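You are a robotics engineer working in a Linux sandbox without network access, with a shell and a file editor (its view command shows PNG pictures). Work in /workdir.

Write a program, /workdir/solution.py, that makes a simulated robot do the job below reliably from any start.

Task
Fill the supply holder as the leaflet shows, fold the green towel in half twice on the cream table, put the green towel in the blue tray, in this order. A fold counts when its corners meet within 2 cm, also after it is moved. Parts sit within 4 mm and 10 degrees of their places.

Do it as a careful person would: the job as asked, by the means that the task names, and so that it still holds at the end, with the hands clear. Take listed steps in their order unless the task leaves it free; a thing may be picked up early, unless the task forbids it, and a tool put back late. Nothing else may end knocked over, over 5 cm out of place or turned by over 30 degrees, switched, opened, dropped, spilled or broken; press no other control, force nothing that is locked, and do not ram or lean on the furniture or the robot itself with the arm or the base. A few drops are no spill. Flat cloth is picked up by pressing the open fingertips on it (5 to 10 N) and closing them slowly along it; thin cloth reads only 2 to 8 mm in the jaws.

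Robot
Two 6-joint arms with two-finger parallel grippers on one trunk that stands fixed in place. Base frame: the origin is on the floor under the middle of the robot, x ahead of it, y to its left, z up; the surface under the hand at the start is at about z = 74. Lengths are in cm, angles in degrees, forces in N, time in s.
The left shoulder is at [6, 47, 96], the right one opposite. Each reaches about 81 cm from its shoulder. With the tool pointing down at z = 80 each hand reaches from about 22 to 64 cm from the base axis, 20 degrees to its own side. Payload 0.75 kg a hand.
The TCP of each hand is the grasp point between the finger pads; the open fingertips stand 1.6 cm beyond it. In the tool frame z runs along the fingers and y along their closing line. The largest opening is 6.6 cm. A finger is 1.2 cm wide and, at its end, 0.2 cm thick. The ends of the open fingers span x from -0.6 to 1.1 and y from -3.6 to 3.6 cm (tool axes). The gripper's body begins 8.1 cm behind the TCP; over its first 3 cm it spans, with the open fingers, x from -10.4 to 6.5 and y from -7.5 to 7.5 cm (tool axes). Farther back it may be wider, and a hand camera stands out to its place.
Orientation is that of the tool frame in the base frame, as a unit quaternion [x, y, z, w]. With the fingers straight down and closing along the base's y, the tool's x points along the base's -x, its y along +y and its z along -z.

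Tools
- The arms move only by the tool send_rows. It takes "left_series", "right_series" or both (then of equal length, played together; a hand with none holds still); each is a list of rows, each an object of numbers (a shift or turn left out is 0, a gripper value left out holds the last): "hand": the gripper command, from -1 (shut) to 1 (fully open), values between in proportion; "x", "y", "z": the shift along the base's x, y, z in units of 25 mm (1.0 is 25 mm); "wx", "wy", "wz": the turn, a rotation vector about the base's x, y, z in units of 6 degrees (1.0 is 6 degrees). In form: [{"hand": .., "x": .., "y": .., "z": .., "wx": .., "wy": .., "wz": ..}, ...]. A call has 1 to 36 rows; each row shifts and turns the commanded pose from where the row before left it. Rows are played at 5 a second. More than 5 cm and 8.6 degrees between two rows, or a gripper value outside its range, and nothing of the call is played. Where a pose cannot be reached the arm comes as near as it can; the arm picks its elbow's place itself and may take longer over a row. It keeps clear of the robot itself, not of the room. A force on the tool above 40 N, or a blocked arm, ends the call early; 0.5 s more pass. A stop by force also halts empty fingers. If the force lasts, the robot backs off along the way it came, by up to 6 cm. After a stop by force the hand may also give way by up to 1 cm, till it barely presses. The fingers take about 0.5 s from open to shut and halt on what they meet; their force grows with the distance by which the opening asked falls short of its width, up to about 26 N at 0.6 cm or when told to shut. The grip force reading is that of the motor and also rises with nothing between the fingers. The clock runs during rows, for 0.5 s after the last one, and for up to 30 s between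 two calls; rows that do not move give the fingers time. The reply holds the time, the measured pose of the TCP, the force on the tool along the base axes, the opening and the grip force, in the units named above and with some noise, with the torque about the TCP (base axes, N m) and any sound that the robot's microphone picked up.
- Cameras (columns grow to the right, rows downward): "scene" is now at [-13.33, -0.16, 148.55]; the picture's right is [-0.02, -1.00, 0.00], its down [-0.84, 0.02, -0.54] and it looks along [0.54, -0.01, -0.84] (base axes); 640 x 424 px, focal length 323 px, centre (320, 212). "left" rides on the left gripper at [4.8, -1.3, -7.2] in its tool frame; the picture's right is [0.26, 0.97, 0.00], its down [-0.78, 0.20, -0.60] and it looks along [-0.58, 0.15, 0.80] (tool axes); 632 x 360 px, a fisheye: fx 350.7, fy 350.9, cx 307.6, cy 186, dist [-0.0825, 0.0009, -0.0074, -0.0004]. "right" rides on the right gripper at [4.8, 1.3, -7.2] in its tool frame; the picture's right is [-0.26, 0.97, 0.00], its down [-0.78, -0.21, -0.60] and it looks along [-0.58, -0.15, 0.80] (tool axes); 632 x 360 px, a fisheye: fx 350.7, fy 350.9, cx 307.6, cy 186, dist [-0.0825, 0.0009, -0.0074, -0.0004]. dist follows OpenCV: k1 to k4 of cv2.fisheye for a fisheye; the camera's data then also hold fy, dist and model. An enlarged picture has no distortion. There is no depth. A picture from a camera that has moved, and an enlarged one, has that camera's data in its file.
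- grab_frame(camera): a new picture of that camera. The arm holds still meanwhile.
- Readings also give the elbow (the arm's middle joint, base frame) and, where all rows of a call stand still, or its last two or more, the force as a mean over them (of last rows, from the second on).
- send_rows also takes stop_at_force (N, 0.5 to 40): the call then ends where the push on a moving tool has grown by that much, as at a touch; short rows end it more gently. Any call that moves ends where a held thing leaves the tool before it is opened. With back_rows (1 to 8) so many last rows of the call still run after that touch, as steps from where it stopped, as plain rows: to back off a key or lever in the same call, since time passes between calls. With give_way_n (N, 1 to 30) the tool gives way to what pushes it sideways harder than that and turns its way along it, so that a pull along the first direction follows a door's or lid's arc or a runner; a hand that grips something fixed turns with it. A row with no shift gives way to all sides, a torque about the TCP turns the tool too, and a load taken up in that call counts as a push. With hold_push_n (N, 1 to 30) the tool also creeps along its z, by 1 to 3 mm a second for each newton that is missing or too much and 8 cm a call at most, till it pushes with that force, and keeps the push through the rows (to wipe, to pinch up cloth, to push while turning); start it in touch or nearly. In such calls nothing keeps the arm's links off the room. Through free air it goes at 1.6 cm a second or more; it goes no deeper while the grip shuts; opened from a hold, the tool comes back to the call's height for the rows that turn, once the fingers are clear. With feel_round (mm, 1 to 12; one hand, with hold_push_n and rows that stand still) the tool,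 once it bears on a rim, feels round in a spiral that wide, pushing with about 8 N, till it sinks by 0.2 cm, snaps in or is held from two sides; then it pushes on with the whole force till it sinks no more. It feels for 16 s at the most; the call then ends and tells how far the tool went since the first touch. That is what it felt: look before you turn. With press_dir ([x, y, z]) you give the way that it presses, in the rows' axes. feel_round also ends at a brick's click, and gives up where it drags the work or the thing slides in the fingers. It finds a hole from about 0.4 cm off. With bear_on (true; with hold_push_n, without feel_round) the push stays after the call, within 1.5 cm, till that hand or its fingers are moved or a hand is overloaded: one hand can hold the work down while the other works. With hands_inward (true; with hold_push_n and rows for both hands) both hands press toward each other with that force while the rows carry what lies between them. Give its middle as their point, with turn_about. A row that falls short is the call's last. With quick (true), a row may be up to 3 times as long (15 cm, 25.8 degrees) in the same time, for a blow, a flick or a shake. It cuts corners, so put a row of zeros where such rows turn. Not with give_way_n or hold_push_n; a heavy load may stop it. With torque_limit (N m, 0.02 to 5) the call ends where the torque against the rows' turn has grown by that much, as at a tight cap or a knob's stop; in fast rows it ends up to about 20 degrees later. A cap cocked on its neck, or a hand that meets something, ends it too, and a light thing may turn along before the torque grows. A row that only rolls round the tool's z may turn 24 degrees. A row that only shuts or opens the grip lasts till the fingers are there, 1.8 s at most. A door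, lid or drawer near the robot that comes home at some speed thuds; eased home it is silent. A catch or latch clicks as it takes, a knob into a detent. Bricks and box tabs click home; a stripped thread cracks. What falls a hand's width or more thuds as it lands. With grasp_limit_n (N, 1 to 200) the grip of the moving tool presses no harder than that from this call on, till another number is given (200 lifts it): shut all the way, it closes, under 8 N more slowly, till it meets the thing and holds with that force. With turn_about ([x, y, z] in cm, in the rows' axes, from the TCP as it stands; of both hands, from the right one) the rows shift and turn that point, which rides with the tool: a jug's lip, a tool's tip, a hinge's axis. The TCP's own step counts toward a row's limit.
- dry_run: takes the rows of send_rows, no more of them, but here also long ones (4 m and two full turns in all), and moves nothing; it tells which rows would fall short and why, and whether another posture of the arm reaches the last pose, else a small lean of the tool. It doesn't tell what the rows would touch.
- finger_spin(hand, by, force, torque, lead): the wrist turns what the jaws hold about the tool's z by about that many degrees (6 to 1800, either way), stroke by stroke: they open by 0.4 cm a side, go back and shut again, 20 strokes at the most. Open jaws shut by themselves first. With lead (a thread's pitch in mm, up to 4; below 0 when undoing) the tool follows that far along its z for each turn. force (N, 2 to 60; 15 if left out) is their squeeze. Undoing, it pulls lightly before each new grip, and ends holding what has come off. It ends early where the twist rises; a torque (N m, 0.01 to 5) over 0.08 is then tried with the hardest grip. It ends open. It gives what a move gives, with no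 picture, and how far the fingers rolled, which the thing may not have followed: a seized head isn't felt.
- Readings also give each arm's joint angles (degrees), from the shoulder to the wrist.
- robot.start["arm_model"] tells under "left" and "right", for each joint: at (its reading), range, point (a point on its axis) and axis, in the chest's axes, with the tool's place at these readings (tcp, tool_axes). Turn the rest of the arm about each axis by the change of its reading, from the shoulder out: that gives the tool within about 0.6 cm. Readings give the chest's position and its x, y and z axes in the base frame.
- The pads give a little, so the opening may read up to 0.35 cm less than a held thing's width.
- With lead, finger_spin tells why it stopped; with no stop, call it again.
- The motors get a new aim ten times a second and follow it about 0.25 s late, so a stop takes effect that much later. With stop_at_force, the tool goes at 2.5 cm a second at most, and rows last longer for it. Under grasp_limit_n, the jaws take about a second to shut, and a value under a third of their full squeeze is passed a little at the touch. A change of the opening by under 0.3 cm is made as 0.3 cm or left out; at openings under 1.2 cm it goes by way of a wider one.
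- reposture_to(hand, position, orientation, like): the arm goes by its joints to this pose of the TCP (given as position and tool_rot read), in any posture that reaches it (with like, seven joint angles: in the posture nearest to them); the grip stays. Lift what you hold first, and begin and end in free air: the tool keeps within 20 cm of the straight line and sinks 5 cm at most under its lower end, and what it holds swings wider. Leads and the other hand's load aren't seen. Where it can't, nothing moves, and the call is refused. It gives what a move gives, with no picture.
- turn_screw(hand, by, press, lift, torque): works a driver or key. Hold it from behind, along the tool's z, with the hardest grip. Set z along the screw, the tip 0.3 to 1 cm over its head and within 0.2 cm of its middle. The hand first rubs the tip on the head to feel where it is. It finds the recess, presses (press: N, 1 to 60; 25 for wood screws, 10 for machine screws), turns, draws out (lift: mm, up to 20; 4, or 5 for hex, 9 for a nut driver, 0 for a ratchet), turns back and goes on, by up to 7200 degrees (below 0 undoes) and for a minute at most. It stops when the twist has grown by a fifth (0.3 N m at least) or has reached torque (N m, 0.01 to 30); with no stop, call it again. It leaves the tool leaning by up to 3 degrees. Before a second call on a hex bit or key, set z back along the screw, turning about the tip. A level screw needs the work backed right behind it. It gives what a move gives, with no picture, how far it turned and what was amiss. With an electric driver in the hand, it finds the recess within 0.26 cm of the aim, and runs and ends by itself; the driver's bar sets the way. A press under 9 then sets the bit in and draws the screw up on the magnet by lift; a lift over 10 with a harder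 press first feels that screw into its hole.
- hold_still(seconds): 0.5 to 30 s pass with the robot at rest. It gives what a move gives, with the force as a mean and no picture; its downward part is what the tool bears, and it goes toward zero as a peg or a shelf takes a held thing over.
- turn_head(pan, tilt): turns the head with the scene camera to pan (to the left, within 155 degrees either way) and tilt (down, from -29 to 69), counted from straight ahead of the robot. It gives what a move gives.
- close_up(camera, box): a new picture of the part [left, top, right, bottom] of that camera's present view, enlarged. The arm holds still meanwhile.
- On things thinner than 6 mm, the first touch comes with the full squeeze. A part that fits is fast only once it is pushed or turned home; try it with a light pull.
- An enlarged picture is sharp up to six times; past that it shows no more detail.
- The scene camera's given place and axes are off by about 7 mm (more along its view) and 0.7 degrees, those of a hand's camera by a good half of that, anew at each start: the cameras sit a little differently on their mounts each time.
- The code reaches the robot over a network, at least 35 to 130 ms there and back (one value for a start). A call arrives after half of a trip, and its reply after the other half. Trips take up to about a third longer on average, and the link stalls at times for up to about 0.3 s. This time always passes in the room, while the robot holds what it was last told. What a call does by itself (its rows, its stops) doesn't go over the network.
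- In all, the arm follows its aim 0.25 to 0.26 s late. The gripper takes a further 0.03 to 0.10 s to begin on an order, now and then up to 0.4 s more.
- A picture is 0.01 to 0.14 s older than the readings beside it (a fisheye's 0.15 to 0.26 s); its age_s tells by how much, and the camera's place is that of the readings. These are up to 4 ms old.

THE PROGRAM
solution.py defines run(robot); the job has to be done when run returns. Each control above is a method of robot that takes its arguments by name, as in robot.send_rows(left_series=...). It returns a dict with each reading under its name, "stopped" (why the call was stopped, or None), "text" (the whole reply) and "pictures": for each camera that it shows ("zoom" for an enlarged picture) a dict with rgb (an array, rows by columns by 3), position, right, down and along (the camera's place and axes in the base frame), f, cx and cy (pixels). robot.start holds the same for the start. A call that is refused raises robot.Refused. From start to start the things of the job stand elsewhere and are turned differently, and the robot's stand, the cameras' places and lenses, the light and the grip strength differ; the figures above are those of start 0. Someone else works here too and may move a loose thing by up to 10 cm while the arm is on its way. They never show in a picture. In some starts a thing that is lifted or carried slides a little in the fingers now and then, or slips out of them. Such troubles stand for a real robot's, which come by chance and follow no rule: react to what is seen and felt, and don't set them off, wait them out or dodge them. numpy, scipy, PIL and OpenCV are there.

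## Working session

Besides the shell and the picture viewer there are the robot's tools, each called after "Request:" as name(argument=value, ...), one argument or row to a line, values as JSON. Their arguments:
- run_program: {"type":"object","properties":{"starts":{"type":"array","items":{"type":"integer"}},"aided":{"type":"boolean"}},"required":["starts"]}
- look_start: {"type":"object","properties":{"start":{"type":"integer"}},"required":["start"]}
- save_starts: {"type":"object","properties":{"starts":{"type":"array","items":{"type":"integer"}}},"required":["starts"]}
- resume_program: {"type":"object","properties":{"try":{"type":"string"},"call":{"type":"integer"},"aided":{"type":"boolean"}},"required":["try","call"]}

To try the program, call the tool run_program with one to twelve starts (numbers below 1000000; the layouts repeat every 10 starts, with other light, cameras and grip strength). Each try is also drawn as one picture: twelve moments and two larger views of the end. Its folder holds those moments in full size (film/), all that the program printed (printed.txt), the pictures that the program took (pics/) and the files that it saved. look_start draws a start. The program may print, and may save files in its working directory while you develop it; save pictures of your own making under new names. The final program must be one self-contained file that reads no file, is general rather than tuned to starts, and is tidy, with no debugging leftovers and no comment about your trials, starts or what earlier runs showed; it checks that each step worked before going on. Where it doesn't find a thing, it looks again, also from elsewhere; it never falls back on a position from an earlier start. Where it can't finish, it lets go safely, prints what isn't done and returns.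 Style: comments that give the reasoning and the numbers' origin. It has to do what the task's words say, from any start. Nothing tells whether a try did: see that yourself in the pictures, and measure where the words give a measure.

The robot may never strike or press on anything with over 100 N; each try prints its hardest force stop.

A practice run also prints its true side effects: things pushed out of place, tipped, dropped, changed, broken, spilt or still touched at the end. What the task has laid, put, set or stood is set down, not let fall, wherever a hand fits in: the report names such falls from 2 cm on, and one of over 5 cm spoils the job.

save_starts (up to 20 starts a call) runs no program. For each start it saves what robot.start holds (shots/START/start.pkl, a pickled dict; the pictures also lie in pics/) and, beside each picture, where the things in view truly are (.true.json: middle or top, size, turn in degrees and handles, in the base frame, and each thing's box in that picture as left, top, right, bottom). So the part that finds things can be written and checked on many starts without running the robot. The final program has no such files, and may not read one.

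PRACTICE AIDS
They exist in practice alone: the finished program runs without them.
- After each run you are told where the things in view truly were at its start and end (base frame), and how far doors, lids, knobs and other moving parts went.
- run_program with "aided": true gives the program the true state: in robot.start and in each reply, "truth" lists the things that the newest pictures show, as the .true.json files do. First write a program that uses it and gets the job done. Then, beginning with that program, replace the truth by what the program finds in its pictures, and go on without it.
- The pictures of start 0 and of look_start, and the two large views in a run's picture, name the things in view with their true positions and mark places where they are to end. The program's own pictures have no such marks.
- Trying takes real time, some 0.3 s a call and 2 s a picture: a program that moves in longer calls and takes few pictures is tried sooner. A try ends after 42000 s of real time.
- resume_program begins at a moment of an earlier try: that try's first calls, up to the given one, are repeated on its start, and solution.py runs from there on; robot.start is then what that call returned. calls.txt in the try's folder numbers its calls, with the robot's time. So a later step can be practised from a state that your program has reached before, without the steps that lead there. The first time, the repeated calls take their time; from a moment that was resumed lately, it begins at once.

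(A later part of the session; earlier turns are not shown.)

```bash
cd /workdir && ls && wc -l src/* && cat src/60_cloth.py
```

```text
build.sh
dev
keep
mont.py
pics
runs
shots
solution.py
src
src_v1
start0
   142 src/10_geometry.py
   360 src/15_things.py
   321 src/20_robot.py
   131 src/30_calib.py
   263 src/40_survey.py
   450 src/50_fill.py
   388 src/60_cloth.py
    37 src/90_main.py
  2092 total

# ---------------------------------------------------------------- folding the towel

# Above the usual 5 to 10 N: some of the push is lost to the joints' friction, and both fingers have to bear.
PRESS = 16
PINCH = 4.5   # opening for the first crease: wider, the fingers gather a lopsided double pleat; narrower, they slip
EMPTY = 0.12  # shut jaws that read less hold nothing: thin cloth reads 0.2 cm or more (task text)


def leaning(degrees):
    """The turn that leans a hand to the left."""
    return rot([-degrees, 0, 0])


SLANTED = leaning(20) @ DOWN   # the left hand leans away from the right one when both work on the towel


class Folder:
    """Folds the towel and takes it to the tray.

    The cloth is stiff and slippery: held by its corners it curls. So the first fold is made by lifting the
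    towel along the crease, and the second by carrying one end of the taut strip over to the other.
    """

    def __init__(self, rig, table_edge, tray):
        self.rig, self.arms = rig, (rig.left, rig.right)
        self.near = max(table_edge + 2.0, 32.0)   # the folded towel's near side: close to the robot, for its reach
        # Its middle after the first fold, so that a finger fits between its right end and the tray.
        self.middle = np.clip(tray.pos[1] + Tray.HALF[1] + 5 + TOWEL_SIZE[1] / 2, 0, 4)

    def carry(self, paths, speed=12):
        if not self.rig.move(paths, speed, cloth=True):
            raise Setback("the arm does not get through with the towel")
        log('  carried',[(a.pose()[0]-p[-1][0],a.width) for a,p in paths.items()]) #DEV

    def press(self, arms, rows=({},) * 6, **options):
        """Play rows for one or both hands while their fingertips bear on what is under them."""
        series = {f"{arm.side}_series": list(rows) for arm in arms}
        return self.rig.call("send_rows", **series, press_dir=[0, 0, -1],
                             **{"hold_push_n": PRESS, **options})["stopped"]

    def touch_down(self, goals, opening, **options):
        """Set the fingertips of one or both hands down at these (point, tool axes) and keep them pressed."""
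        for height, speed in ((2.2, 8), (1.1, 5)):
            self.rig.move({arm: [tips(point, height, axes)] for arm, (point, axes) in goals.items()}, speed, opening)
            opening = None
        self.press(goals, bear_on=True, **options)

    def level(self, arms):
        """Half a degree of tilt leaves one finger in the air; giving way to the torque brings both to bear."""
        self.press(arms, bear_on=True, give_way_n=3)
        log('  level',[(tipof(a),rotvec(a.pose()[1]@DOWN.T),a.reading('force'),a.reading('ft_torque')) for a in arms]) #DEV

    def close(self, arms, opening, steps=np.zeros((11, 6)), **options):
        """Shut the pressed fingers slowly, while the hand makes these steps (turn, shift)."""
        rest = list(zip(np.linspace(opening, 0, 12)[1:], steps))
        shift = np.sum(steps, axis=0)[3:]
        goal, way = arms[0].read_pose()[0] + shift, np.r_[0, 0, 0, unit(shift)]
        # The call ends early whenever the pleat gives, as if something had left the fingers: go on from there.
        while rest and self.press(arms, [{"hand": hand_value(w), **row(step)} for w, step in rest] + [{}],
                                  grasp_limit_n=200, **options):
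            log('  closing',self.rig.state['stopped'][:60],[a.width for a in arms]) #DEV
            rest = [(w, step) for w, step in rest[1:] if w < max(arm.width for arm in arms) - 0.1]
            # A stop also unwinds the soft arm, so the way that was lost is made up first.
            lost = (goal - arms[0].read_pose()[0]) @ way[3:] - sum(step @ way for _, step in rest)
            rest[:2] = [(w, step + np.clip(lost / 2, 0, 1) * way) for w, step in rest[:2]]
            log('  lost',lost,self.rig.state['stopped'][50:]) #DEV
        self.rig.call("send_rows", **{f"{arm.side}_series": [{"hand": -1}] for arm in arms})
        log('  shut',[(tipof(a),a.width,rotvec(a.pose()[1]@DOWN.T)) for a in arms]) #DEV
        self.check_held(arms)

    @staticmethod
    def check_held(arms):
        if min(arm.width for arm in arms) < EMPTY:
            raise Setback("the towel is not in the fingers")

    def sweep(self, seen, edge, inward, axes, pin, opening, thickness, wind):
        """Gather all layers at an edge: the outer finger slides on the bare table and pushes them against the
        inner one, which stands still on them, pin cm from the edge. Pinched from above, only the top layer
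        would come."""
        arm, across = self.rig.right, np.cross(inward, UP)
        tilts = np.minimum(np.degrees(np.arctan2(thickness, np.linspace(opening, 0, 12))), 8)
        def rep(name): #DEV
            t,R,w=tipof(arm),arm.pose()[1],arm.width; e=[t+sg*w/2*R[:,1]*np.sign(R[:,1]@inward) for sg in (1,-1)] #DEV
            log('  SW',name,'w',w,'tilt',round(float(rotvec(R@axes.T)@across),1),'in',round(float((e[0]-edge)@inward),2),'out',round(float((e[1]-edge)@inward),2),'F',round(-(inward@arm.reading('force')),1),arm.reading('force')[2],'T',round(-(across@arm.reading('ft_torque')),2)) #DEV
        point, tilted = edge + inward * (pin - opening / 2), rot(across * tilts[0]) @ axes
        arm.go(tips(point, 5.5, tilted), speed=17, opening=opening)
        check_unmoved(self.rig, seen.view, seen.outline, "green", "towel")
        self.touch_down({arm: (point, tilted)}, opening)
        self.level([arm])
        rep('level'); record(arm,'level',edge=edge,inward=inward) #DEV
        # The soft arm has to be wound up against the outer finger's friction, and tilted to keep that finger down.
        early = wind * (np.arange(11) < 3) / 3
        self.close([arm], opening, [np.r_[across * tilt, inward * (shift - TIP * np.radians(tilt))]
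                                    for tilt, shift in zip(np.diff(tilts) + 2 * early, opening / 22 + early)])
        rep('end'); record(arm,'shut') #DEV

    def let_out(self, way):
        """Undo a sweep: the inner finger pins the layers, so that none slips back while the hem unrolls."""
        arm = self.rig.right
        self.press([arm], [{}] * 6, hold_push_n=6, bear_on=True)
        record(arm,'pinned'); log('   tip',tipof(arm),arm.reading('force')) #DEV
        self.press([arm], [{"hand": hand_value(w), **row(np.r_[0, 0, 0, 0.5 * way])}
                           for w in np.linspace(1.2, 6.4, 6)] + [{}] * 2,
                   hold_push_n=6, bear_on=True)   # the hand moves as fast as that finger opens the other way
        record(arm,'opened'); log('   tip',tipof(arm),arm.reading('force'),self.rig.state['stopped']) #DEV
        tcp, axes = arm.pose()
        arm.go((tcp + 7 * UP, axes), (tcp + 14 * UP, axes), speed=15)

    def look(self, low, high):
        """What shows of the towel between these two corners on the table."""
        box = block(at(low, TABLE), at(high, TABLE + 3))
        return Towel(self.rig.zoom(box), box)

    def find(self, size, what):
        """The towel, which should now be about this long along x and y."""
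        towel = look_for(self.rig, find_towel, "the towel")
        log('SEEN',what,towel.size,towel.corners[:,:2].ravel(),cs(self.rig)); keept(towel); scene(self.rig,what,towel.view) #DEV
        if np.abs(towel.size - size).max() > 3.5:
            raise Trouble(f"the towel does not lie {what}: it measures {towel.size[0]:.0f} by {towel.size[1]:.0f} cm")
        return towel

    def pinch(self):
        """Pinch the flat towel on its long middle line, 3 cm from each end. Returns both (point, tool axes)."""
        right, towel = self.rig.right, self.find(TOWEL_SIZE, "flat")
        first_sighting(right, towel)
        for y in (-3, -15):   # the right arm's postures in the two later grasps
            xy = (max(self.near + 6, towel.middle[0] - 8), towel.middle[1] + y)
            right.go(right.reachable(xy, 14, DOWN), right.reachable(xy, 9, DOWN), speed=17)
            sight_towel(right, towel)
        ends = (towel.corners[0] + towel.corners[3]) / 2, (towel.corners[1] + towel.corners[2]) / 2
        along, goals = unit(ends[0] - ends[1]), {}
        ahead = np.cross(along, UP)
        for arm, end in zip(self.arms, ends):
            middle = np.mean([towel.edge(end - arm.sign * 2.7 * along, way) for way in (ahead, -ahead)], axis=0)
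            # Pressed down, the soft arm creeps 0.45 cm forward; the half degree relieves the nearer finger.
            goals[arm] = (middle - (0.1 + 0.1 * arm.sign) * ahead,
                          rot(0.5 * along) @ tool(heading(along) - 90 - arm.sign * 90))
        self.rig.move({arm: [tips(point, 14, axes), tips(point, 7, axes)]
                       for arm, (point, axes) in goals.items()}, 17, PINCH)
        for arm in self.arms:
            sight_towel(arm, towel)
        c0=corners(self.rig) #DEV
        self.rig.move({arm: [tips(point, 5, axes)] for arm, (point, axes) in goals.items()}, 17)
        self.touch_down(goals, PINCH)
        self.level(self.arms)
        self.close(self.arms, PINCH)
        scene(self.rig,'pinched',self.rig.zoom(block(towel.outline.min(0),towel.outline.max(0)+[0,0,3]))); log('PINCH',(corners(self.rig)-c0)[[0,3,1,2],0]) #DEV
        return goals

    def first_fold(self):
        """Lift the towel by its middle line till the halves hang together, and lay them down away from the robot."""
        goals = self.pinch()
        half = norm(self.arms[0].pose()[0] - self.arms[1].pose()[0]) / 2 + 0.1

        def over(arm, x, z, lean):   # x from the crease's place
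            return arm.reachable((self.near + 14 + x, self.middle + arm.sign * half), z,
                                 rot([0, lean, 0]) @ tool(-arm.sign * 90))

        lay = [(-21, 17, 0), (-21, 14.5, 0), (-12.3, 10.3, 6), (-7.3, 5, 12)]
        self.carry({arm: [tips(point, 6, axes), tips(point, 17, axes)] for arm, (point, axes) in goals.items()})
        scene(self.rig,'hanging',self.rig.zoom(np.mean([g[0] for g in goals.values()],0)+block([-6,-22,0],[6,22,19]))); c=corners(self.rig); log('HANG',c[3]-c[0],c[2]-c[1],[a.width for a in self.arms]) #DEV
        self.check_held(self.arms)
        self.carry({arm: [over(arm, *p) for p in lay] for arm in self.arms})
        self.carry({arm: [over(arm, -3.3, 2.5, 14), over(arm, -1.3, 1.8, 14)] for arm in self.arms})
        self.rig.call("send_rows", **{f"{arm.side}_series": [{"hand": hand_value(2.5)}, {}] for arm in self.arms})
        self.rig.move({arm: [over(arm, 2.7, 2.5, 10), over(arm, 2.7, 10, 0)] for arm in self.arms}, 14)
        self.retire()

    def retire(self):
        """Park both hands by way of the table's near side, well clear of the holder."""
        self.rig.move({arm: [arm.ready] for arm in self.arms}, 17)
        self.rig.park()

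    def smooth_crease(self):
        """The first crease stands as a stiff tube, which would buckle aside in the second fold: press it flatter."""
        strip = self.find(TOWEL_SIZE / [2, 1], "folded once")
        ahead, left = strip.axes.T[:2]
        self.rig.move({arm: [arm.ready] for arm in self.arms}, 17, FULL)
        for offsets in ((14, -5), (9.5, -9.5), (5, -14)):
            spots = [strip.edge(strip.middle + y * left, -ahead, 3) + 13.2 * ahead for y in offsets]
            goals = {arm: (spot, arm.reachable(spot, 2, tool(heading(ahead)))[1])
                     for arm, spot in zip(self.arms, spots)}
            above = {arm: [tips(spot, 5, axes)] for arm, (spot, axes) in goals.items()}
            self.rig.move(above, 17)
            self.touch_down(goals, None, hold_push_n=12)
            self.rig.move(above, 12)
        self.retire()

    def raise_end(self, strip):
        """Take the strip's right end and draw it up till the left end lies in front of the robot, where the
        right hand reaches it. Returns the strip's x and the hand's axes."""
        guide, arm = self.arms
        ahead, left = strip.axes.T[:2]
        # The strip is 13.8 cm wide. Held in its middle, the end stays flat; held off it, the longer side droops.
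        end = strip.edge(strip.edge(strip.corners[1] + 5 * ahead + 4 * left, -ahead) + 6.9 * ahead, -left)
        # A left fingertip rides on the other end, or its two layers would shift on each other as they are dragged.
        spot = strip.edge(strip.edge(strip.corners[0] + 5 * ahead - 4 * left, -ahead) + 6 * ahead, left) - 4 * left
        x = (spot[0] + 0.9 + end[0]) / 2
        # The lean that the far end of the fold needs is kept from the start, so that the held end stays level.
        back = rot([0, -arm.lean_for((x, 0.5), 0.5, DOWN), 0])
        pin = 5.05   # with less the lower layer slips out; with more the strip creases lengthwise
        self.rig.move({hand: [hand.ready] for hand in self.arms}, 17)
        self.sweep(strip, end, left, back @ tool(heading(ahead)), pin, opening=6.0, thickness=0.11, wind=0.15)
        slanted = guide.reachable((x, -4), 5, SLANTED)[1]
        guide.go(tips(spot, 12, slanted), tips(spot, 5, slanted), speed=17, opening=0)
        self.touch_down({guide: (spot, slanted)}, None, hold_push_n=6)
        log('  guide',tipof(guide)-spot,guide.reading('force'),'back',rotvec(back)) #DEV
        height, length = guide.fingertips()[2] - TABLE, spot[1] - end[1] - 5.3
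        # The guide's y, the held end's height, the length that the hanging curve takes up, and the hand's lean.
        path = ((12.5, 7, 3.5, -10), (3.5, 13, 5.8, -20), (-4, 17, 7.6, -15))
        self.carry({arm: [arm.reachable((x, y - length + less), z, leaning(lean) @ back @ DOWN)
                          for y, z, less, lean in path],
                    guide: [tips((x - 0.9, y), height, slanted) for y, *_ in path]}, speed=9)
        log('  guided',tipof(guide),guide.reading('force')) #DEV
        guide.go(tips(guide.fingertips(), 5, slanted), tips((x - 3, 10), 14, slanted), guide.ready, speed=17)
        snap(self.rig,'HUNG',np.array([x,-15,TABLE+4]),17) #DEV
        self.check_held([arm])
        return x, back @ DOWN

    def second_fold(self):
        """Raise the strip's right end, carry it over to the left end as that is seen to lie, and lay it on it."""
        arm = self.rig.right
        x, axes = self.raise_end(self.find(TOWEL_SIZE / [2, 1], "folded once"))
        region = (x - 13, -8), (x + 12, 8)
        tail = self.look(*region)
        log('dragged',0,cs(self.rig)); log('  seen',tail.corners[:,:2].ravel()); keept(tail) #DEV
        side = [tail.edge(tail.corners[0] + 5 * AHEAD - back * LEFT, -AHEAD, 0.5) for back in (1.5, 7)]
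        turn = np.clip(heading(side[0] - side[1]) - 91, -12, 12)   # the towel's own edge runs a degree askew
        ahead, left = rot([0, 0, turn]).T[:2]
        # The held end lands 0.6 cm beyond the hand's line, and more the more the drag has turned the tail.
        end = tail.edge(side[0] + (6.3 - 0.03 * turn) * ahead, left)
        log('  turn',round(turn,1),'end',end) #DEV

        def over(short, z, lean):
            return arm.reachable(end - short * left, z, rot([0, 0, turn]) @ leaning(lean) @ axes)

        # An arc that keeps the strip just slack.
        self.carry({arm: [over(19.3, 17, 0), over(12.3, 11, 10), over(6.9, 5.5, 10)]})
        self.carry({arm: [over(3.65, 1.5, -2)]}, speed=8)   # the gathered hem unrolls over these last centimetres
        log('  down',tipof(arm)-end); scene(self.rig,'down',self.rig.zoom(end+block([-9,-14,0],[10,4,3]))) #DEV
        self.let_out(left)
        arm.go(over(22, 14, 0), speed=17, opening=0)
        snap(self.rig,'LET',end-8*LEFT,14) #DEV
        point = at(self.look(*region).corners[0] + 1.3 * ahead - 1.8 * left, TABLE)
        self.pat(point, DOWN, 7 * left)
        self.rig.park()

    def pat(self, point, axes, stroke):
        """A grip leaves the layers' ends bent up: brush over them with this stroke and press them flat at the point."""
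        arm, floor = self.rig.right, point[2] - TABLE
        log('  before pat',point,cs(self.rig)) #DEV
        arm.go(*(tips(point - stroke, floor + z, axes) for z in (9, 4)), speed=17, opening=0)
        arm.go(tips(point - stroke, floor + 2.3, axes), tips(point, floor + 1.4, axes), speed=5)
        self.press([arm], hold_push_n=6, bear_on=True)
        log('   pat',tipof(arm)-point,arm.reading('force')); record(arm,'pat') #DEV
        arm.go(tips(point, floor + 9, axes), speed=12)

    def slide(self, spot, shift, axes, turn=0.0):
        """Shift and turn the folded towel under the open right hand. Pressed together, its layers move as one."""
        arm, floor = self.rig.right, spot[2] - TABLE
        arm.go(tips(spot, floor + 3.2, axes), speed=8)
        arm.go(tips(spot, floor + 1.6, axes), speed=5)
        self.press([arm], hold_push_n=8, bear_on=True)
        self.press([arm], hold_push_n=8, bear_on=True, give_way_n=3)
        rows = int(norm(shift) / 0.6) + 3
        step = np.r_[0, 0, turn, shift + 0.6 * unit(shift)] / rows   # the soft arm trails by 0.6 cm
        self.press([arm], [row(step)] * rows + [{}], hold_push_n=8, bear_on=True)
        log('slid',shift,tipof(arm)-spot-shift,arm.reading('force'),self.rig.state['stopped']) #DEV
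        tcp, axes = arm.pose()
        arm.go((tcp + 8 * UP, axes), ([32, -44, 98], DOWN), speed=17)

    def line_up(self, tray):
        """Slide the folded towel beside the tray and square to it."""
        arm, pack = self.rig.right, self.find(TOWEL_SIZE / 2, "folded twice")
        ahead, left = pack.axes.T[:2]
        # 4.5 cm of bare table are left between them for the fingers, and for lifting the end over the wall.
        goal = (tray.world([np.clip(tray.local(pack.middle)[0], -3.5, 3), Tray.HALF[1] + 4.5 + TOWEL_SIZE[1] / 4, 0])
                + 2.5 * tray.axes[:, 1])
        spot = at(pack.middle + 2.5 * left, TABLE)   # clear of the second crease, which stands 2 cm high
        axes = arm.reachable(np.maximum(spot, goal), 0, tool(heading(ahead)))[1]
        arm.go(arm.ready, tips(spot, 7, axes), speed=17, opening=FULL)
        check_unmoved(self.rig, pack.view, pack.outline, "green", "towel")
        self.slide(spot, at(goal - spot, 0), axes, heading(tray.axes[:, 0]) - heading(ahead))

    def sight_tray(self, tray):
        """Learn the right arm's error over the tray."""
        arm, square = self.rig.right, tool(heading(tray.axes[:, 0]))
        high, low = (arm.reachable(tray.world([-3, -4, 0]), z, square) for z in (15, 8))
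        for pose in (high, low):
            arm.go(pose, speed=17)
            sight_thing(arm, arm.look(), tray, 1.2)
        arm.go(high, ([32, -42, 98], DOWN), speed=17)

    def draw_in(self, tray):
        """Draw the folded towel over the tray's left wall by its closed end, so that nothing grips its corners."""
        (guide, arm), pack = self.arms, self.find(TOWEL_SIZE / 2, "folded twice")
        ahead, left = pack.axes.T[:2]
        # Gathering the closed end would draw the top layer back, were its corner not held down meanwhile.
        spot = pack.corners[0] + 1.8 * ahead - 2.2 * left
        slanted = guide.reachable(spot, 0, SLANTED)[1]
        guide.go(guide.ready, tips(spot, 12, slanted), tips(spot - left, 5, slanted), speed=17, opening=0)
        self.touch_down({guide: (spot, slanted)}, None, hold_push_n=8)
        end, pin = pack.edge(pack.middle + 0.3 * ahead, -left), 4.6
        along, start = tray.local(end + pin * left)[:2]
        # The way in the tray's axes: y, height and lean. Leaning towards the corners, the hand pays out the top
        # layer, which the wall takes up; leaning the other way at the end, it stands the crease against the far wall.
        lift = [(start, 3, 15), (start - 1, 5.5, 29), (start - 3, 8, 43), (10, 8, 48)]
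        drag, lay = [(5, 6.5, 48), (-8.3, 6, 48)], [(-9, 5.5, 10), (-9.8, 4.8, -25)]
        square = tool(heading(tray.axes[:, 0]))

        def over(y, z, lean):
            return tips(tray.world([along, y, 0]), z, leaning(lean) @ rot([0, -back, 0]) @ square)

        for back in range(0, 30, 2):   # the same lean for reach throughout keeps the held end level
            if all(arm.reaches(*over(*point)) for point in lift):
                break
        log('  back',back,along,start) #DEV
        self.sweep(pack, end, left, rot([0, -back, 0]) @ tool(heading(ahead)), pin,
                   opening=5.3, thickness=0.5, wind=0.2)
        along = tray.local(arm.fingertips())[0]
        # A thick bunch draws the top layer back when it is lifted: grip higher, till the jaws hold just one pleat.
        arm.go(over(start - 0.2, 1.6, 8), speed=5)
        for _ in range(4):
            if arm.width < 0.45:
                break
            arm.grip(1.7)
            arm.go(over(start - 0.6, max(arm.fingertips()[2] - TABLE + 0.5, 2.3), 8), speed=5)
            arm.grip(0)
            log('  jiggled',arm.width,round(tipof(arm)[2]-TABLE,2)) #DEV
        self.check_held([arm])
        guide.go(tips(spot, 5, slanted), tips(spot + 10 * LEFT, 14, slanted), guide.ready, speed=17)
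        snap(self.rig,'freed',pack.middle,15) #DEV
        self.carry({arm: [over(*point) for point in lift]}, speed=8)
        snap(self.rig,'lifted',tray.pos+20*LEFT,17) #DEV
        self.check_held([arm])
        self.carry({arm: [over(*point) for point in drag]}, speed=10)
        snap(self.rig,'in',tray.pos,17) #DEV
        self.carry({arm: [over(*point) for point in lay]}, speed=6)
        arm.grip(2.5)
        arm.go(over(-13, 11, -25), ([32, -50, 100], DOWN), speed=14, opening=FULL)
        snap(self.rig,'dropped',tray.pos,15) #DEV

    def settle(self, tray):
        """Slide the towel till its corners lie 1 cm from the tray's left wall, and pat the top one down."""
        arm, square = self.rig.right, tool(heading(tray.axes[:, 0]))
        ahead, left = tray.axes.T[:2]
        pack = look_for(self.rig, find_towel, "the towel")
        outline = tray.local(pack.outline)
        end = outline[:, 1].max()
        shift = np.clip(Tray.HALF[1] - Tray.WALL - 1 - end, -6, 6)
        log('  gap',shift+1,trel(self.rig)) #DEV
        if abs(shift) > 0.6:   # the open hand has to stay 7 cm from that wall
            spot = tray.world([outline[outline[:, 1] > end - 7, 0].min() + 6, min(end - 6, 2.7), Tray.FLOOR])
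            axes = arm.reachable(spot + (abs(shift) + 1) * left, 0, square)[1]
            arm.go(tips(spot, 10, axes), speed=17)
            self.slide(spot, shift * left, axes)
            snap(self.rig,'drawn',tray.pos,15) #DEV
            pack = look_for(self.rig, find_towel, "the towel")
        point = at(pack.corners[0] + 1.5 * ahead - 2.3 * left, TABLE + Tray.FLOOR)
        local = tray.local(point); log('  patpoint',local,tray.local(corners(self.rig)[2])) #DEV
        if np.all(np.abs(tray.local(point)[:2]) < Tray.HALF - 2.3):   # never pat down on a wall
            self.pat(point, arm.reachable(point, 1, square)[1], 1.5 * left)
        self.rig.park()

    def transfer(self):
        """Put the folded towel in the tray, and see that it lies there."""
        overview = self.rig.zoom(OVERVIEW)
        tray = look_for(self.rig, find_tray, "the tray", overview).levelled()
        rim = tray.world(block(at(-Tray.HALF, 0), at(Tray.HALF + [3, 0], 0)))   # its far wall hides 3 cm of table
        savecal(self.rig,edge=self.near-2); before(self); t0=trayat(self.rig) #DEV
        self.line_up(tray)
        self.sight_tray(tray)
        check_unmoved(self.rig, overview, rim, "blue", "tray")
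        self.draw_in(tray)
        self.settle(tray)
        scene(self.rig,'end',self.rig.zoom(tray.world(block([-14,-11,0],[14,11,4])))); snap(self.rig,'END',tray.pos,15); log('TRAY',trayat(self.rig)-t0,trel(self.rig)) #DEV

    def check_stowed(self):
        """The crease may stand 2.5 cm over the tray's wall, so the outlines are compared as the camera sees them."""
        tray = look_for(self.rig, find_tray, "the tray").levelled()
        towel = look_for(self.rig, find_towel, "the towel")
        room = tray.world(block(at(-Tray.HALF - 0.5, 0), at(Tray.HALF + 0.5, Tray.HEIGHT + 2.5)))
        hull = cv2.convexHull(towel.view.project(room).astype(np.float32))
        inside = [cv2.pointPolygonTest(hull, uv, False) >= 0 for uv in towel.view.project(towel.outline).tolist()]
        log('STOWED',np.mean(inside),towel.size) #DEV
        if np.mean(inside) < 0.95:
            raise Trouble("the towel does not lie within the tray")
```

```bash
cd /workdir && cat src/10_geometry.py src/20_robot.py
```

```text
"""Fill the supply holder as the leaflet shows, fold the towel twice, and put it in the tray.

The scene camera finds the things, by their colours and known shapes. The arms' readings are off by up to some
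centimetres at the fingertips, so each hand's camera measures its arm's error against those same things and
steers the last part of every grasp and fit. Lengths are in cm, angles in degrees, forces in N.
"""
import copy
import itertools

import cv2
import numpy as np
from scipy.optimize import least_squares, linear_sum_assignment
from scipy.spatial.transform import Rotation

TABLE = 74.0                       # height of the table top (task text)
AHEAD, LEFT, UP = np.eye(3)
DOWN = np.diag([-1.0, 1.0, -1.0])  # fingers straight down, closing along y
TIP = 1.6                          # open fingertips beyond the TCP (task text)
FULL = 6.6                         # the largest opening (task text)


class Trouble(Exception):
    """A step did not work."""


class Setback(Trouble):
    """An attempt did not work, but may be made again."""


# ---------------------------------------------------------------- geometry

def rot(degrees):
    """Rotation matrix of a rotation vector in degrees."""
    return Rotation.from_rotvec(np.asarray(degrees, float), degrees=True).as_matrix()


def rotvec(matrix):
    return Rotation.from_matrix(matrix).as_rotvec(degrees=True)


def unit(v):
    v = np.asarray(v, float)
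    return v / (np.linalg.norm(v, axis=-1, keepdims=True) + 1e-12)


def norm(v):
    return np.linalg.norm(v, axis=-1)


def heading(v):
    return np.degrees(np.arctan2(v[1], v[0]))


def at(xy, z):
    """The point(s) xy at height z."""
    xy = np.asarray(xy, float)[..., :2]
    return np.concatenate([xy, np.full(xy.shape[:-1] + (1,), float(z))], axis=-1)


def sample(image, uv, outside=0):
    """Bilinear look-up of an image at an array of pixel places."""
    flat = np.nan_to_num(np.asarray(uv, np.float32).reshape(-1, 2), nan=-9).clip(-9, 30000)
    rows = np.pad(flat, ((0, -len(flat) % 1024), (0, 0))).reshape(-1, 1024, 2)  # remap limits its width
    out = cv2.remap(image, rows, None, cv2.INTER_LINEAR, borderValue=(outside,) * 3)
    return out.reshape((-1,) + image.shape[2:])[:len(flat)].reshape(np.shape(uv)[:-1] + image.shape[2:])


def blur(image, sigma):
    return cv2.GaussianBlur(image.astype(np.float32), (0, 0), sigma)


def disc(radius):
    size = 2 * int(round(radius)) + 1
    return cv2.getStructuringElement(cv2.MORPH_ELLIPSE, (size, size))


class View:
    """A picture with its camera (pinhole or fisheye)."""

    def __init__(self, picture):
        self.rgb = np.ascontiguousarray(picture["rgb"], np.uint8)
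        self.pos = np.array(picture["position"], float)
        u, _, vt = np.linalg.svd(np.column_stack([picture[k] for k in ("right", "down", "along")]))
        self.axes = u @ vt
        self.focal = np.array([picture["f"], picture.get("fy", picture["f"])], float)
        self.centre = np.array([picture["cx"], picture["cy"]], float)
        self.size = np.array(self.rgb.shape[1::-1])
        self.dist = np.array(picture["dist"], float) if picture.get("model") == "fisheye" else None
        self.maps = {}  # colour maps, made when first needed

    def _bend(self, angle):
        return angle * (1 + sum(k * angle ** (2 * i + 2) for i, k in enumerate(self.dist)))

    def project(self, points):
        c = (np.asarray(points, float) - self.pos) @ self.axes
        if self.dist is None:
            return self.centre + self.focal * c[..., :2] / np.maximum(c[..., 2:], 1e-3)
        r = norm(c[..., :2])[..., None] + 1e-9
        angle = np.minimum(np.arctan2(r, c[..., 2:]), 1.3)  # the lens model folds back beyond this
        return self.centre + self.focal * c[..., :2] * self._bend(angle) / r

    def rays(self, uv):
        m = (np.asarray(uv, float) - self.centre) / self.focal
        if self.dist is None:
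            return unit(at(m, 1)) @ self.axes.T
        r = norm(m)[..., None] + 1e-9
        angles = np.linspace(0, 1.3, 400)
        angle = np.interp(r, self._bend(angles), angles)
        return np.concatenate([m / r * np.sin(angle), np.cos(angle)], axis=-1) @ self.axes.T

    def on_plane(self, uv, z):
        """Where the pixels' rays meet the level plane at height z."""
        d = self.rays(uv)
        return self.pos + d * (z - self.pos[2]) / np.minimum(d[..., 2:], -1e-3)

    def inside(self, uv, margin=0):
        return np.all((uv >= margin) & (uv <= self.size - 1 - margin), axis=-1)

    def moved(self, change, pivot):
        """This view with its camera turned about pivot (change[:3], degrees) and shifted (change[3:])."""
        view, turn = copy.copy(self), rot(change[:3])
        view.axes = turn @ self.axes
        view.pos = pivot + turn @ (self.pos - pivot) + change[3:]
        return view


class Plan:
    """A square grid over a level rectangle, for looking at the table straight from above."""

    def __init__(self, low, high, cell, z):
        self.low, self.cell, self.z = np.array(low, float)[:2], cell, z
        self.shape = tuple(np.ceil((np.array(high)[:2] - self.low) / cell).astype(int))[::-1]
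        self.points = self.place(np.dstack(np.meshgrid(np.arange(self.shape[1]), np.arange(self.shape[0]))))

    def place(self, ij):
        return at(self.low + np.asarray(ij) * self.cell, self.z)

    def index(self, points):
        return (np.asarray(points)[..., :2] - self.low) / self.cell

    def draw(self, view, image):
        return sample(image, view.project(self.points))

# ---------------------------------------------------------------- arms

def finger_rings(opening):
    """Cross-sections of both fingers from tip to root, in tool axes, four corners each (measured in side views)."""
    sections = [(1.7, -0.5, 0.75, 0.0, 0.25), (0.85, -0.75, 0.95, 0.0, 0.5), (0.0, -1.0, 1.1, 0.0, 0.8),
                (-1.0, -1.35, 1.3, 0.05, 1.2), (-2.0, -1.7, 1.5, 0.1, 1.6), (-3.0, -2.15, 1.8, 0.15, 2.0),
                (-4.0, -2.6, 2.1, 0.2, 2.3), (-5.5, -3.1, 2.8, 0.3, 2.7)]   # z, x from, x to, inner and outer face
    return np.array([[[[x, side * (opening / 2 + y), z] for x in (x0, x1) for y in (inner, outer)]
                      for z, x0, x1, inner, outer in sections] for side in (-1, 1)])


def hand_points(opening):
    """Points on the outside of the hand, in tool axes: fingers, their rail, and the cameras on both sides."""
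    rings = finger_rings(opening)
    boxes = [([-2, -7.6, -9.8], [2, 7.6, -7.3]), ([2, -2.3, -9.4], [6.4, 2.3, -7.0]),
             ([-12, -2.3, -13.8], [-7, 2.3, -9.4])]
    solid = [np.stack(np.meshgrid(*(np.linspace(a, b, int((b - a) / 1.5) + 2) for a, b in zip(*box))), -1)
             for box in boxes]
    return np.vstack([p.reshape(-1, 3) for p in [rings, (rings[:, :, 1] + rings[:, :, 3]) / 2] + solid])


def tool(yaw=0.0, lean=0.0):
    """Tool axes: fingers down, the hand leaning towards the robot by lean, all turned about the vertical by yaw."""
    return rot([0, 0, yaw]) @ rot([0, -lean, 0]) @ DOWN


def tips(xy, height, axes):
    """The pose that has the middle of the fingertips this high over the table."""
    return at(xy, TABLE + height) - TIP * axes[:, 2], axes


class Arm:
    """One arm: its kinematics and what has been learned of the error of its readings.

    'True' poses are in the frame of the scene camera, in which everything is located.
    """

    JOINTS = [0, 1, 3, 4, 5, 6]    # the third of the seven listed joints is locked
    REACH = 59.3                   # shoulder to wrist: 60.6 when stretched, less a margin
    WRIST = 20.0                   # wrist to TCP (arm model)
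    # Degrees that each joint's command has to go back before friction lets the joint follow. Measured by
    # reversing them, and taken a little low so as not to overshoot; the shoulder's holds at 50 cm of reach.
    PLAY = np.array([0.35, 1.3, 0.9, 0.2, 0.1, 0.0])

    def __init__(self, rig, side):
        self.rig, self.side = rig, side
        self.sign = 1 if side == "left" else -1
        self.model = rig.state["arm_model"][side]
        self.chest = np.array(rig.state["chest position"], float)
        self.shoulder = self.chest + self.model["point"][1]
        self.ready = [32, self.sign * 38, 98], DOWN   # on the robot's side of the things, and over them
        self.sightings = []        # (read TCP, Jacobian, error as turn and shift)
        self.mount = None          # true less given place of the hand camera, tool axes
        self.lead = np.zeros(6)    # where each joint's command stands in its play, from -1 to 1

    def reading(self, name):
        return self.rig.state[f"{self.side}_{name}"]

    @property
    def width(self):
        return self.reading("grip_width")

    def read_pose(self):
        return np.array(self.reading("position"), float), Rotation.from_quat(self.reading("tool_rot")).as_matrix()

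    def _kinematics(self, angles):
        """TCP, tool axes, and the Jacobian (turn, shift) per degree of each joint."""
        m, turn, shift, axes, points = self.model, np.eye(3), self.chest, [], []
        for j in self.JOINTS:
            axis, point = np.array(m["axis"][j]), np.array(m["point"][j])
            axes.append(turn @ axis)
            points.append(turn @ point + shift)
            step = rot(axis * (angles[j] - m["at"][j]))
            shift, turn = shift + turn @ (point - step @ point), turn @ step
        tcp, axes = turn @ m["tcp"] + shift, np.array(axes)
        jacobian = np.hstack([axes, np.radians(np.cross(axes, tcp - np.array(points)))]).T
        return tcp, turn @ np.array(m["tool_axes"]).T, jacobian

    def _jacobian_at(self, pos, axes):
        angles = np.array(self.reading("joint angles"), float)
        for _ in range(25):
            tcp, tool, jacobian = self._kinematics(angles)
            miss = np.r_[rotvec(axes @ tool.T), pos - tcp]
            if norm(miss) < 0.3:
                break
            step = np.linalg.solve(jacobian.T @ jacobian + 1e-3 * np.eye(6), jacobian.T @ miss)
            angles[self.JOINTS] += step / max(1, np.abs(step).max() / 20)
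        return jacobian

    @staticmethod
    def _covariance(a, b):
        """Prior of the error at two poses: offsets of the joints (the wrist's are the large ones),
        the scene camera's own error, and a part that changes over a hand's length or two."""
        joints = np.diag(np.square([1.0, 1.0, 1.0, 4.0, 2.0, 3.0]))
        common = np.diag(np.square([0.5] * 3 + [1.0] * 3))
        local = np.diag(np.square([0.5] * 3 + [0.35] * 3)) * np.exp(-0.5 * (norm(a[0] - b[0]) / 15) ** 2)
        return a[1] @ joints @ b[1].T + common + local

    def learn(self, pos, axes):
        """Note that the tool is truly at this pose now."""
        read_pos, read_axes = self.read_pose()
        error = np.r_[rotvec(axes @ read_axes.T), pos - read_pos]
        self.sightings = [s for s in self.sightings if norm(s[0] - read_pos) > 2.5]
        self.sightings.append((read_pos, self._jacobian_at(read_pos, read_axes), error))
        play = np.diag(np.square(([0.35] * 3 + [0.15] * 3) * len(self.sightings)))
        gram = np.block([[self._covariance(a, b) for b in self.sightings] for a in self.sightings])
        self.weights = np.linalg.solve(gram + play, np.concatenate([s[2] for s in self.sightings]))

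    def error(self, pos, axes):
        """Expected error (turn, shift) of the readings at a pose: a Gaussian process over the sightings."""
        if not self.sightings:
            return np.zeros(6)
        here = (pos, self._jacobian_at(pos, axes))
        return np.hstack([self._covariance(here, s) for s in self.sightings]) @ self.weights

    def pose(self):
        """Best estimate of the true pose."""
        pos, axes = self.read_pose()
        error = self.error(pos, axes)
        return pos + error[3:], rot(error[:3]) @ axes

    def fingertips(self):
        """Best estimate of the point between the fingertips."""
        pos, axes = self.pose()
        return pos + TIP * axes[:, 2]

    def to_reading(self, pos, axes):
        """What the arm will read when it is truly at this pose."""
        error = np.zeros(6)
        for _ in range(2):
            error = self.error(pos - error[3:], rot(-error[:3]) @ axes)
        return pos - error[3:], rot(-error[:3]) @ axes

    def reaches(self, pos, axes):
        pos, axes = self.to_reading(np.asarray(pos, float), axes)
        return norm(pos - self.WRIST * axes[:, 2] - self.shoulder) < self.REACH

    def lean_for(self, xy, height, axes):
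        """How far the hand has to lean back towards the robot for its fingertips to reach this place."""
        leans = (lean for lean in range(0, 30, 2) if self.reaches(*tips(xy, height, rot([0, -lean, 0]) @ axes)))
        return next(leans, 30)

    def reachable(self, xy, height, axes):
        """The fingertips' pose, with as much of that lean as the reach asks."""
        return tips(xy, height, rot([0, -self.lean_for(xy, height, axes), 0]) @ axes)

    def look(self):
        """A hand picture, its camera placed by the best estimate; view.tcp and view.tool are the pose with it."""
        self.rig.call("hold_still", seconds=0.5)  # the picture is up to 0.26 s old: let the arm settle
        return self.view(self.rig.call("grab_frame", camera=self.side)["pictures"][self.side])

    def view(self, picture):
        view, (read_pos, read_axes) = View(picture), self.read_pose()
        if self.mount is not None:
            view.pos = view.pos + read_axes @ self.mount
        view = view.moved(self.error(read_pos, read_axes), read_pos)
        view.tcp, view.tool = self.pose()
        return view

    def correct(self, change):
        """Learn from a picture whose camera had to be moved by change (about the TCP) to fit."""
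        pos, axes = self.pose()
        self.learn(pos + change[3:], rot(change[:3]) @ axes)

    def go(self, *poses, **options):
        return self.rig.move({self: poses}, **options)

    def can_go(self, *poses):
        """Whether the robot itself expects to get through these poses."""
        reply = self.rig.robot.dry_run(**{f"{self.side}_series": [row(leg) for leg in self.legs(poses)]})
        return not reply.get(f"{self.side} hand would fall short")

    def legs(self, poses):
        """The (turn, shift) from each of these true poses to the next, beginning where the tool is."""
        read = [self.read_pose()] + [self.to_reading(np.asarray(p, float), r) for p, r in poses]
        return [np.r_[rotvec(b[1] @ a[1].T), b[0] - a[0]] for a, b in zip(read, read[1:])]

    def rows(self, steps):
        """Rows for these steps (turn, shift), with the play added for each joint that reverses."""
        angles, rows = np.array(self.reading("joint angles"), float), []
        for step in steps:
            tcp, _, jacobian = self._kinematics(angles)
            turns = np.linalg.solve(jacobian.T @ jacobian + 1e-5 * np.eye(6), jacobian.T @ step).clip(-20, 20)
            angles[self.JOINTS] += turns
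            cross = np.clip(self.lead + np.clip(turns / 0.08, -1, 1), -1, 1) - self.lead
            self.lead += cross
            play = self.PLAY * [1, norm((tcp - self.shoulder)[:2]) / 50, 1, 1, 1, 1]
            rows.append(row(step + jacobian @ (cross * play / 2)))
        return rows

    def nudge(self, point, shift, down=0.0):
        """Shift a point of the tool (tool axes) sideways by a few millimetres while the tool sinks by down.

        The shift is left to the wrist, whose play is the smallest: half a centimetre tilts the tool by under
        two degrees, and shoulder and elbow need not reverse. A small roll to and fro keeps the wrist from sticking.
        """
        axes = self.pose()[1]
        wrist = self._kinematics(np.array(self.reading("joint angles"), float))[2][:, 3:5]
        moves = wrist[3:] + np.radians(np.cross(wrist[:3].T, axes @ point)).T
        step = wrist @ np.linalg.lstsq(moves[:2], shift[:2], rcond=0.1)[0].clip(-3, 3) - np.r_[0, 0, 0, UP * down]
        roll = np.r_[2 * self.read_pose()[1][:, 2], 0, 0, 0]
        return self.send(self.rows([step / 2 + roll, step / 2 - roll]))["stopped"]

    def send(self, rows, **options):
        return self.rig.call("send_rows", **{f"{self.side}_series": rows}, **options)

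    def grip(self, width, rows=3, **options):
        return self.send([{"hand": hand_value(width)}] + [{}] * (rows - 1), **options)


def hand_value(width):
    """Gripper command for an opening in cm."""
    return float(np.clip(2 * width / FULL - 1, -1, 1))


def row(step):
    """A row of send_rows from a turn in degrees and a shift in cm."""
    return dict(zip(("wx", "wy", "wz", "x", "y", "z"), (np.asarray(step, float) / np.repeat([6, 2.5], 3)).tolist()))


SCENE_PIVOT = np.array([50.0, 0.0, TABLE])


class Rig:
    """The robot with its latest readings."""

    def __init__(self, robot):
        self.robot, self.state = robot, dict(robot.start)
        self.left, self.right = Arm(self, "left"), Arm(self, "right")
        self.frame = None                 # the scene camera's whole view, for aiming its enlargements
        self.scene_error = np.zeros(6)    # its true less its given place: turn about SCENE_PIVOT, shift

    def call(self, name, **arguments):
        reply = getattr(self.robot, name)(**arguments)
        self.state.update(reply)
        return reply

    def play(self, paths, speed, opening):
        """Send the rows that lead through these poses. Returns why the robot stopped, or None."""
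        steps = {arm: [] for arm in paths}
        for legs in zip(*(arm.legs(poses) for arm, poses in paths.items())):
            # Five rows a second; 3.4 cm and 6 degrees a row leave room for the play under the rows' limit.
            count = int(np.ceil(max(max(norm(leg[3:]) * 5 / min(speed, 17), norm(leg[:3]) / 6, 2) for leg in legs)))
            for arm, leg in zip(paths, legs):
                steps[arm] += [leg / count] * count
        series = {arm: arm.rows(steps[arm]) for arm in paths}
        for rows in series.values():
            if opening is not None:
                rows[0]["hand"] = hand_value(opening)
        for first in range(0, len(next(iter(series.values()))), 36):
            part = slice(first, first + 36)
            ends = {arm: arm.read_pose()[0] + np.sum(steps[arm][part], axis=0)[3:] for arm in paths}
            stopped = self.call("send_rows", **{f"{arm.side}_series": series[arm][part] for arm in paths})["stopped"]
            if stopped or any(norm(arm.read_pose()[0] - ends[arm]) > 4 for arm in paths):
                break
        return stopped

    def move(self, paths, speed=15.0, opening=None, cloth=False):
        """Lead one or both tools through lists of true poses, at speed cm/s. Tells whether they got there.

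        A pose that is out of reach ends the robot's call, so the move goes on from there to the next one. Cloth
        that settles flatter in the fingers also ends it, as if it had left them: then the move is just resumed.
        """
        for _ in range(5):
            routes = {arm: np.array([arm.pose()[0]] + [pos for pos, _ in poses]) for arm, poses in paths.items()}
            stopped = self.play(paths, speed, opening)
            gaps = [norm(route - arm.pose()[0]) for arm, route in routes.items()]
            if not stopped and max(gap[-1] for gap in gaps) < 2.5:
                return True
            log('  SHORT',[(a.side,a.pose()[0],r[1:].ravel()) for a,r in routes.items()],stopped and stopped[:70],self.state['text'][:200]) #DEV
            if stopped and not (cloth and "left the tool" in stopped):
                break
            if not stopped and len(gaps[0]) == 2:   # it is the last pose that is out of reach
                break
            detours = sum(gap[:-1] + gap[1:] - norm(np.diff(route, axis=0))
                          for gap, route in zip(gaps, routes.values()))
            leg = min(np.argmin(detours) + (not stopped), len(detours) - 1)
            paths = {arm: poses[leg:] for arm, poses in paths.items()}
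        return False

    def park(self):
        """Both hands up and to the sides, where they hide nothing from the scene camera."""
        self.move({arm: [([25, arm.sign * 50, 108], DOWN)] for arm in (self.left, self.right)}, speed=20)

    def withdraw(self):
        """Let go of anything in the fingers, go straight up out of the way of things, and park."""
        arms = (self.left, self.right)
        for arm in arms:
            arm.grip(arm.width + 1.5)   # no wider, as other things may stand close by
        self.move({arm: [(at(pos, max(pos[2], TABLE + 14)), axes)] for arm in arms for pos, axes in [arm.pose()]}, 12)
        self.park()

    def aim_head(self, pan, tilt):
        self.call("turn_head", pan=pan, tilt=tilt)
        self.call("hold_still", seconds=0.5)
        self.frame = View(self.call("grab_frame", camera="scene")["pictures"]["scene"])

    def zoom(self, points, margin=4):
        """An enlarged scene picture that shows these points."""
        frame = self.frame.moved(self.scene_error, SCENE_PIVOT)
        uv = frame.project(np.asarray(points, float).reshape(-1, 3))
        low = np.clip(uv.min(0) - margin, 0, frame.size - 20)
        high = np.clip(uv.max(0) + margin, low + 19, frame.size - 1)
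        reply = self.call("close_up", camera="scene", box=[int(v) for v in np.r_[low, high]])
        return View(reply["pictures"]["zoom"]).moved(self.scene_error, SCENE_PIVOT)


def persist(rig, step, *arguments, tries=3, regroup=None):
    """Do a step, starting it afresh with empty, parked hands (and after regroup) at each setback."""
    for _ in range(tries):
        try:
            return step(*arguments)
        except Setback as setback:
            reason = str(setback)
            print(f"Setback: {reason}.")
            log('SETBACK',reason) #DEV
            rig.withdraw()
            if regroup:
                regroup()
    raise Trouble(reason)
```

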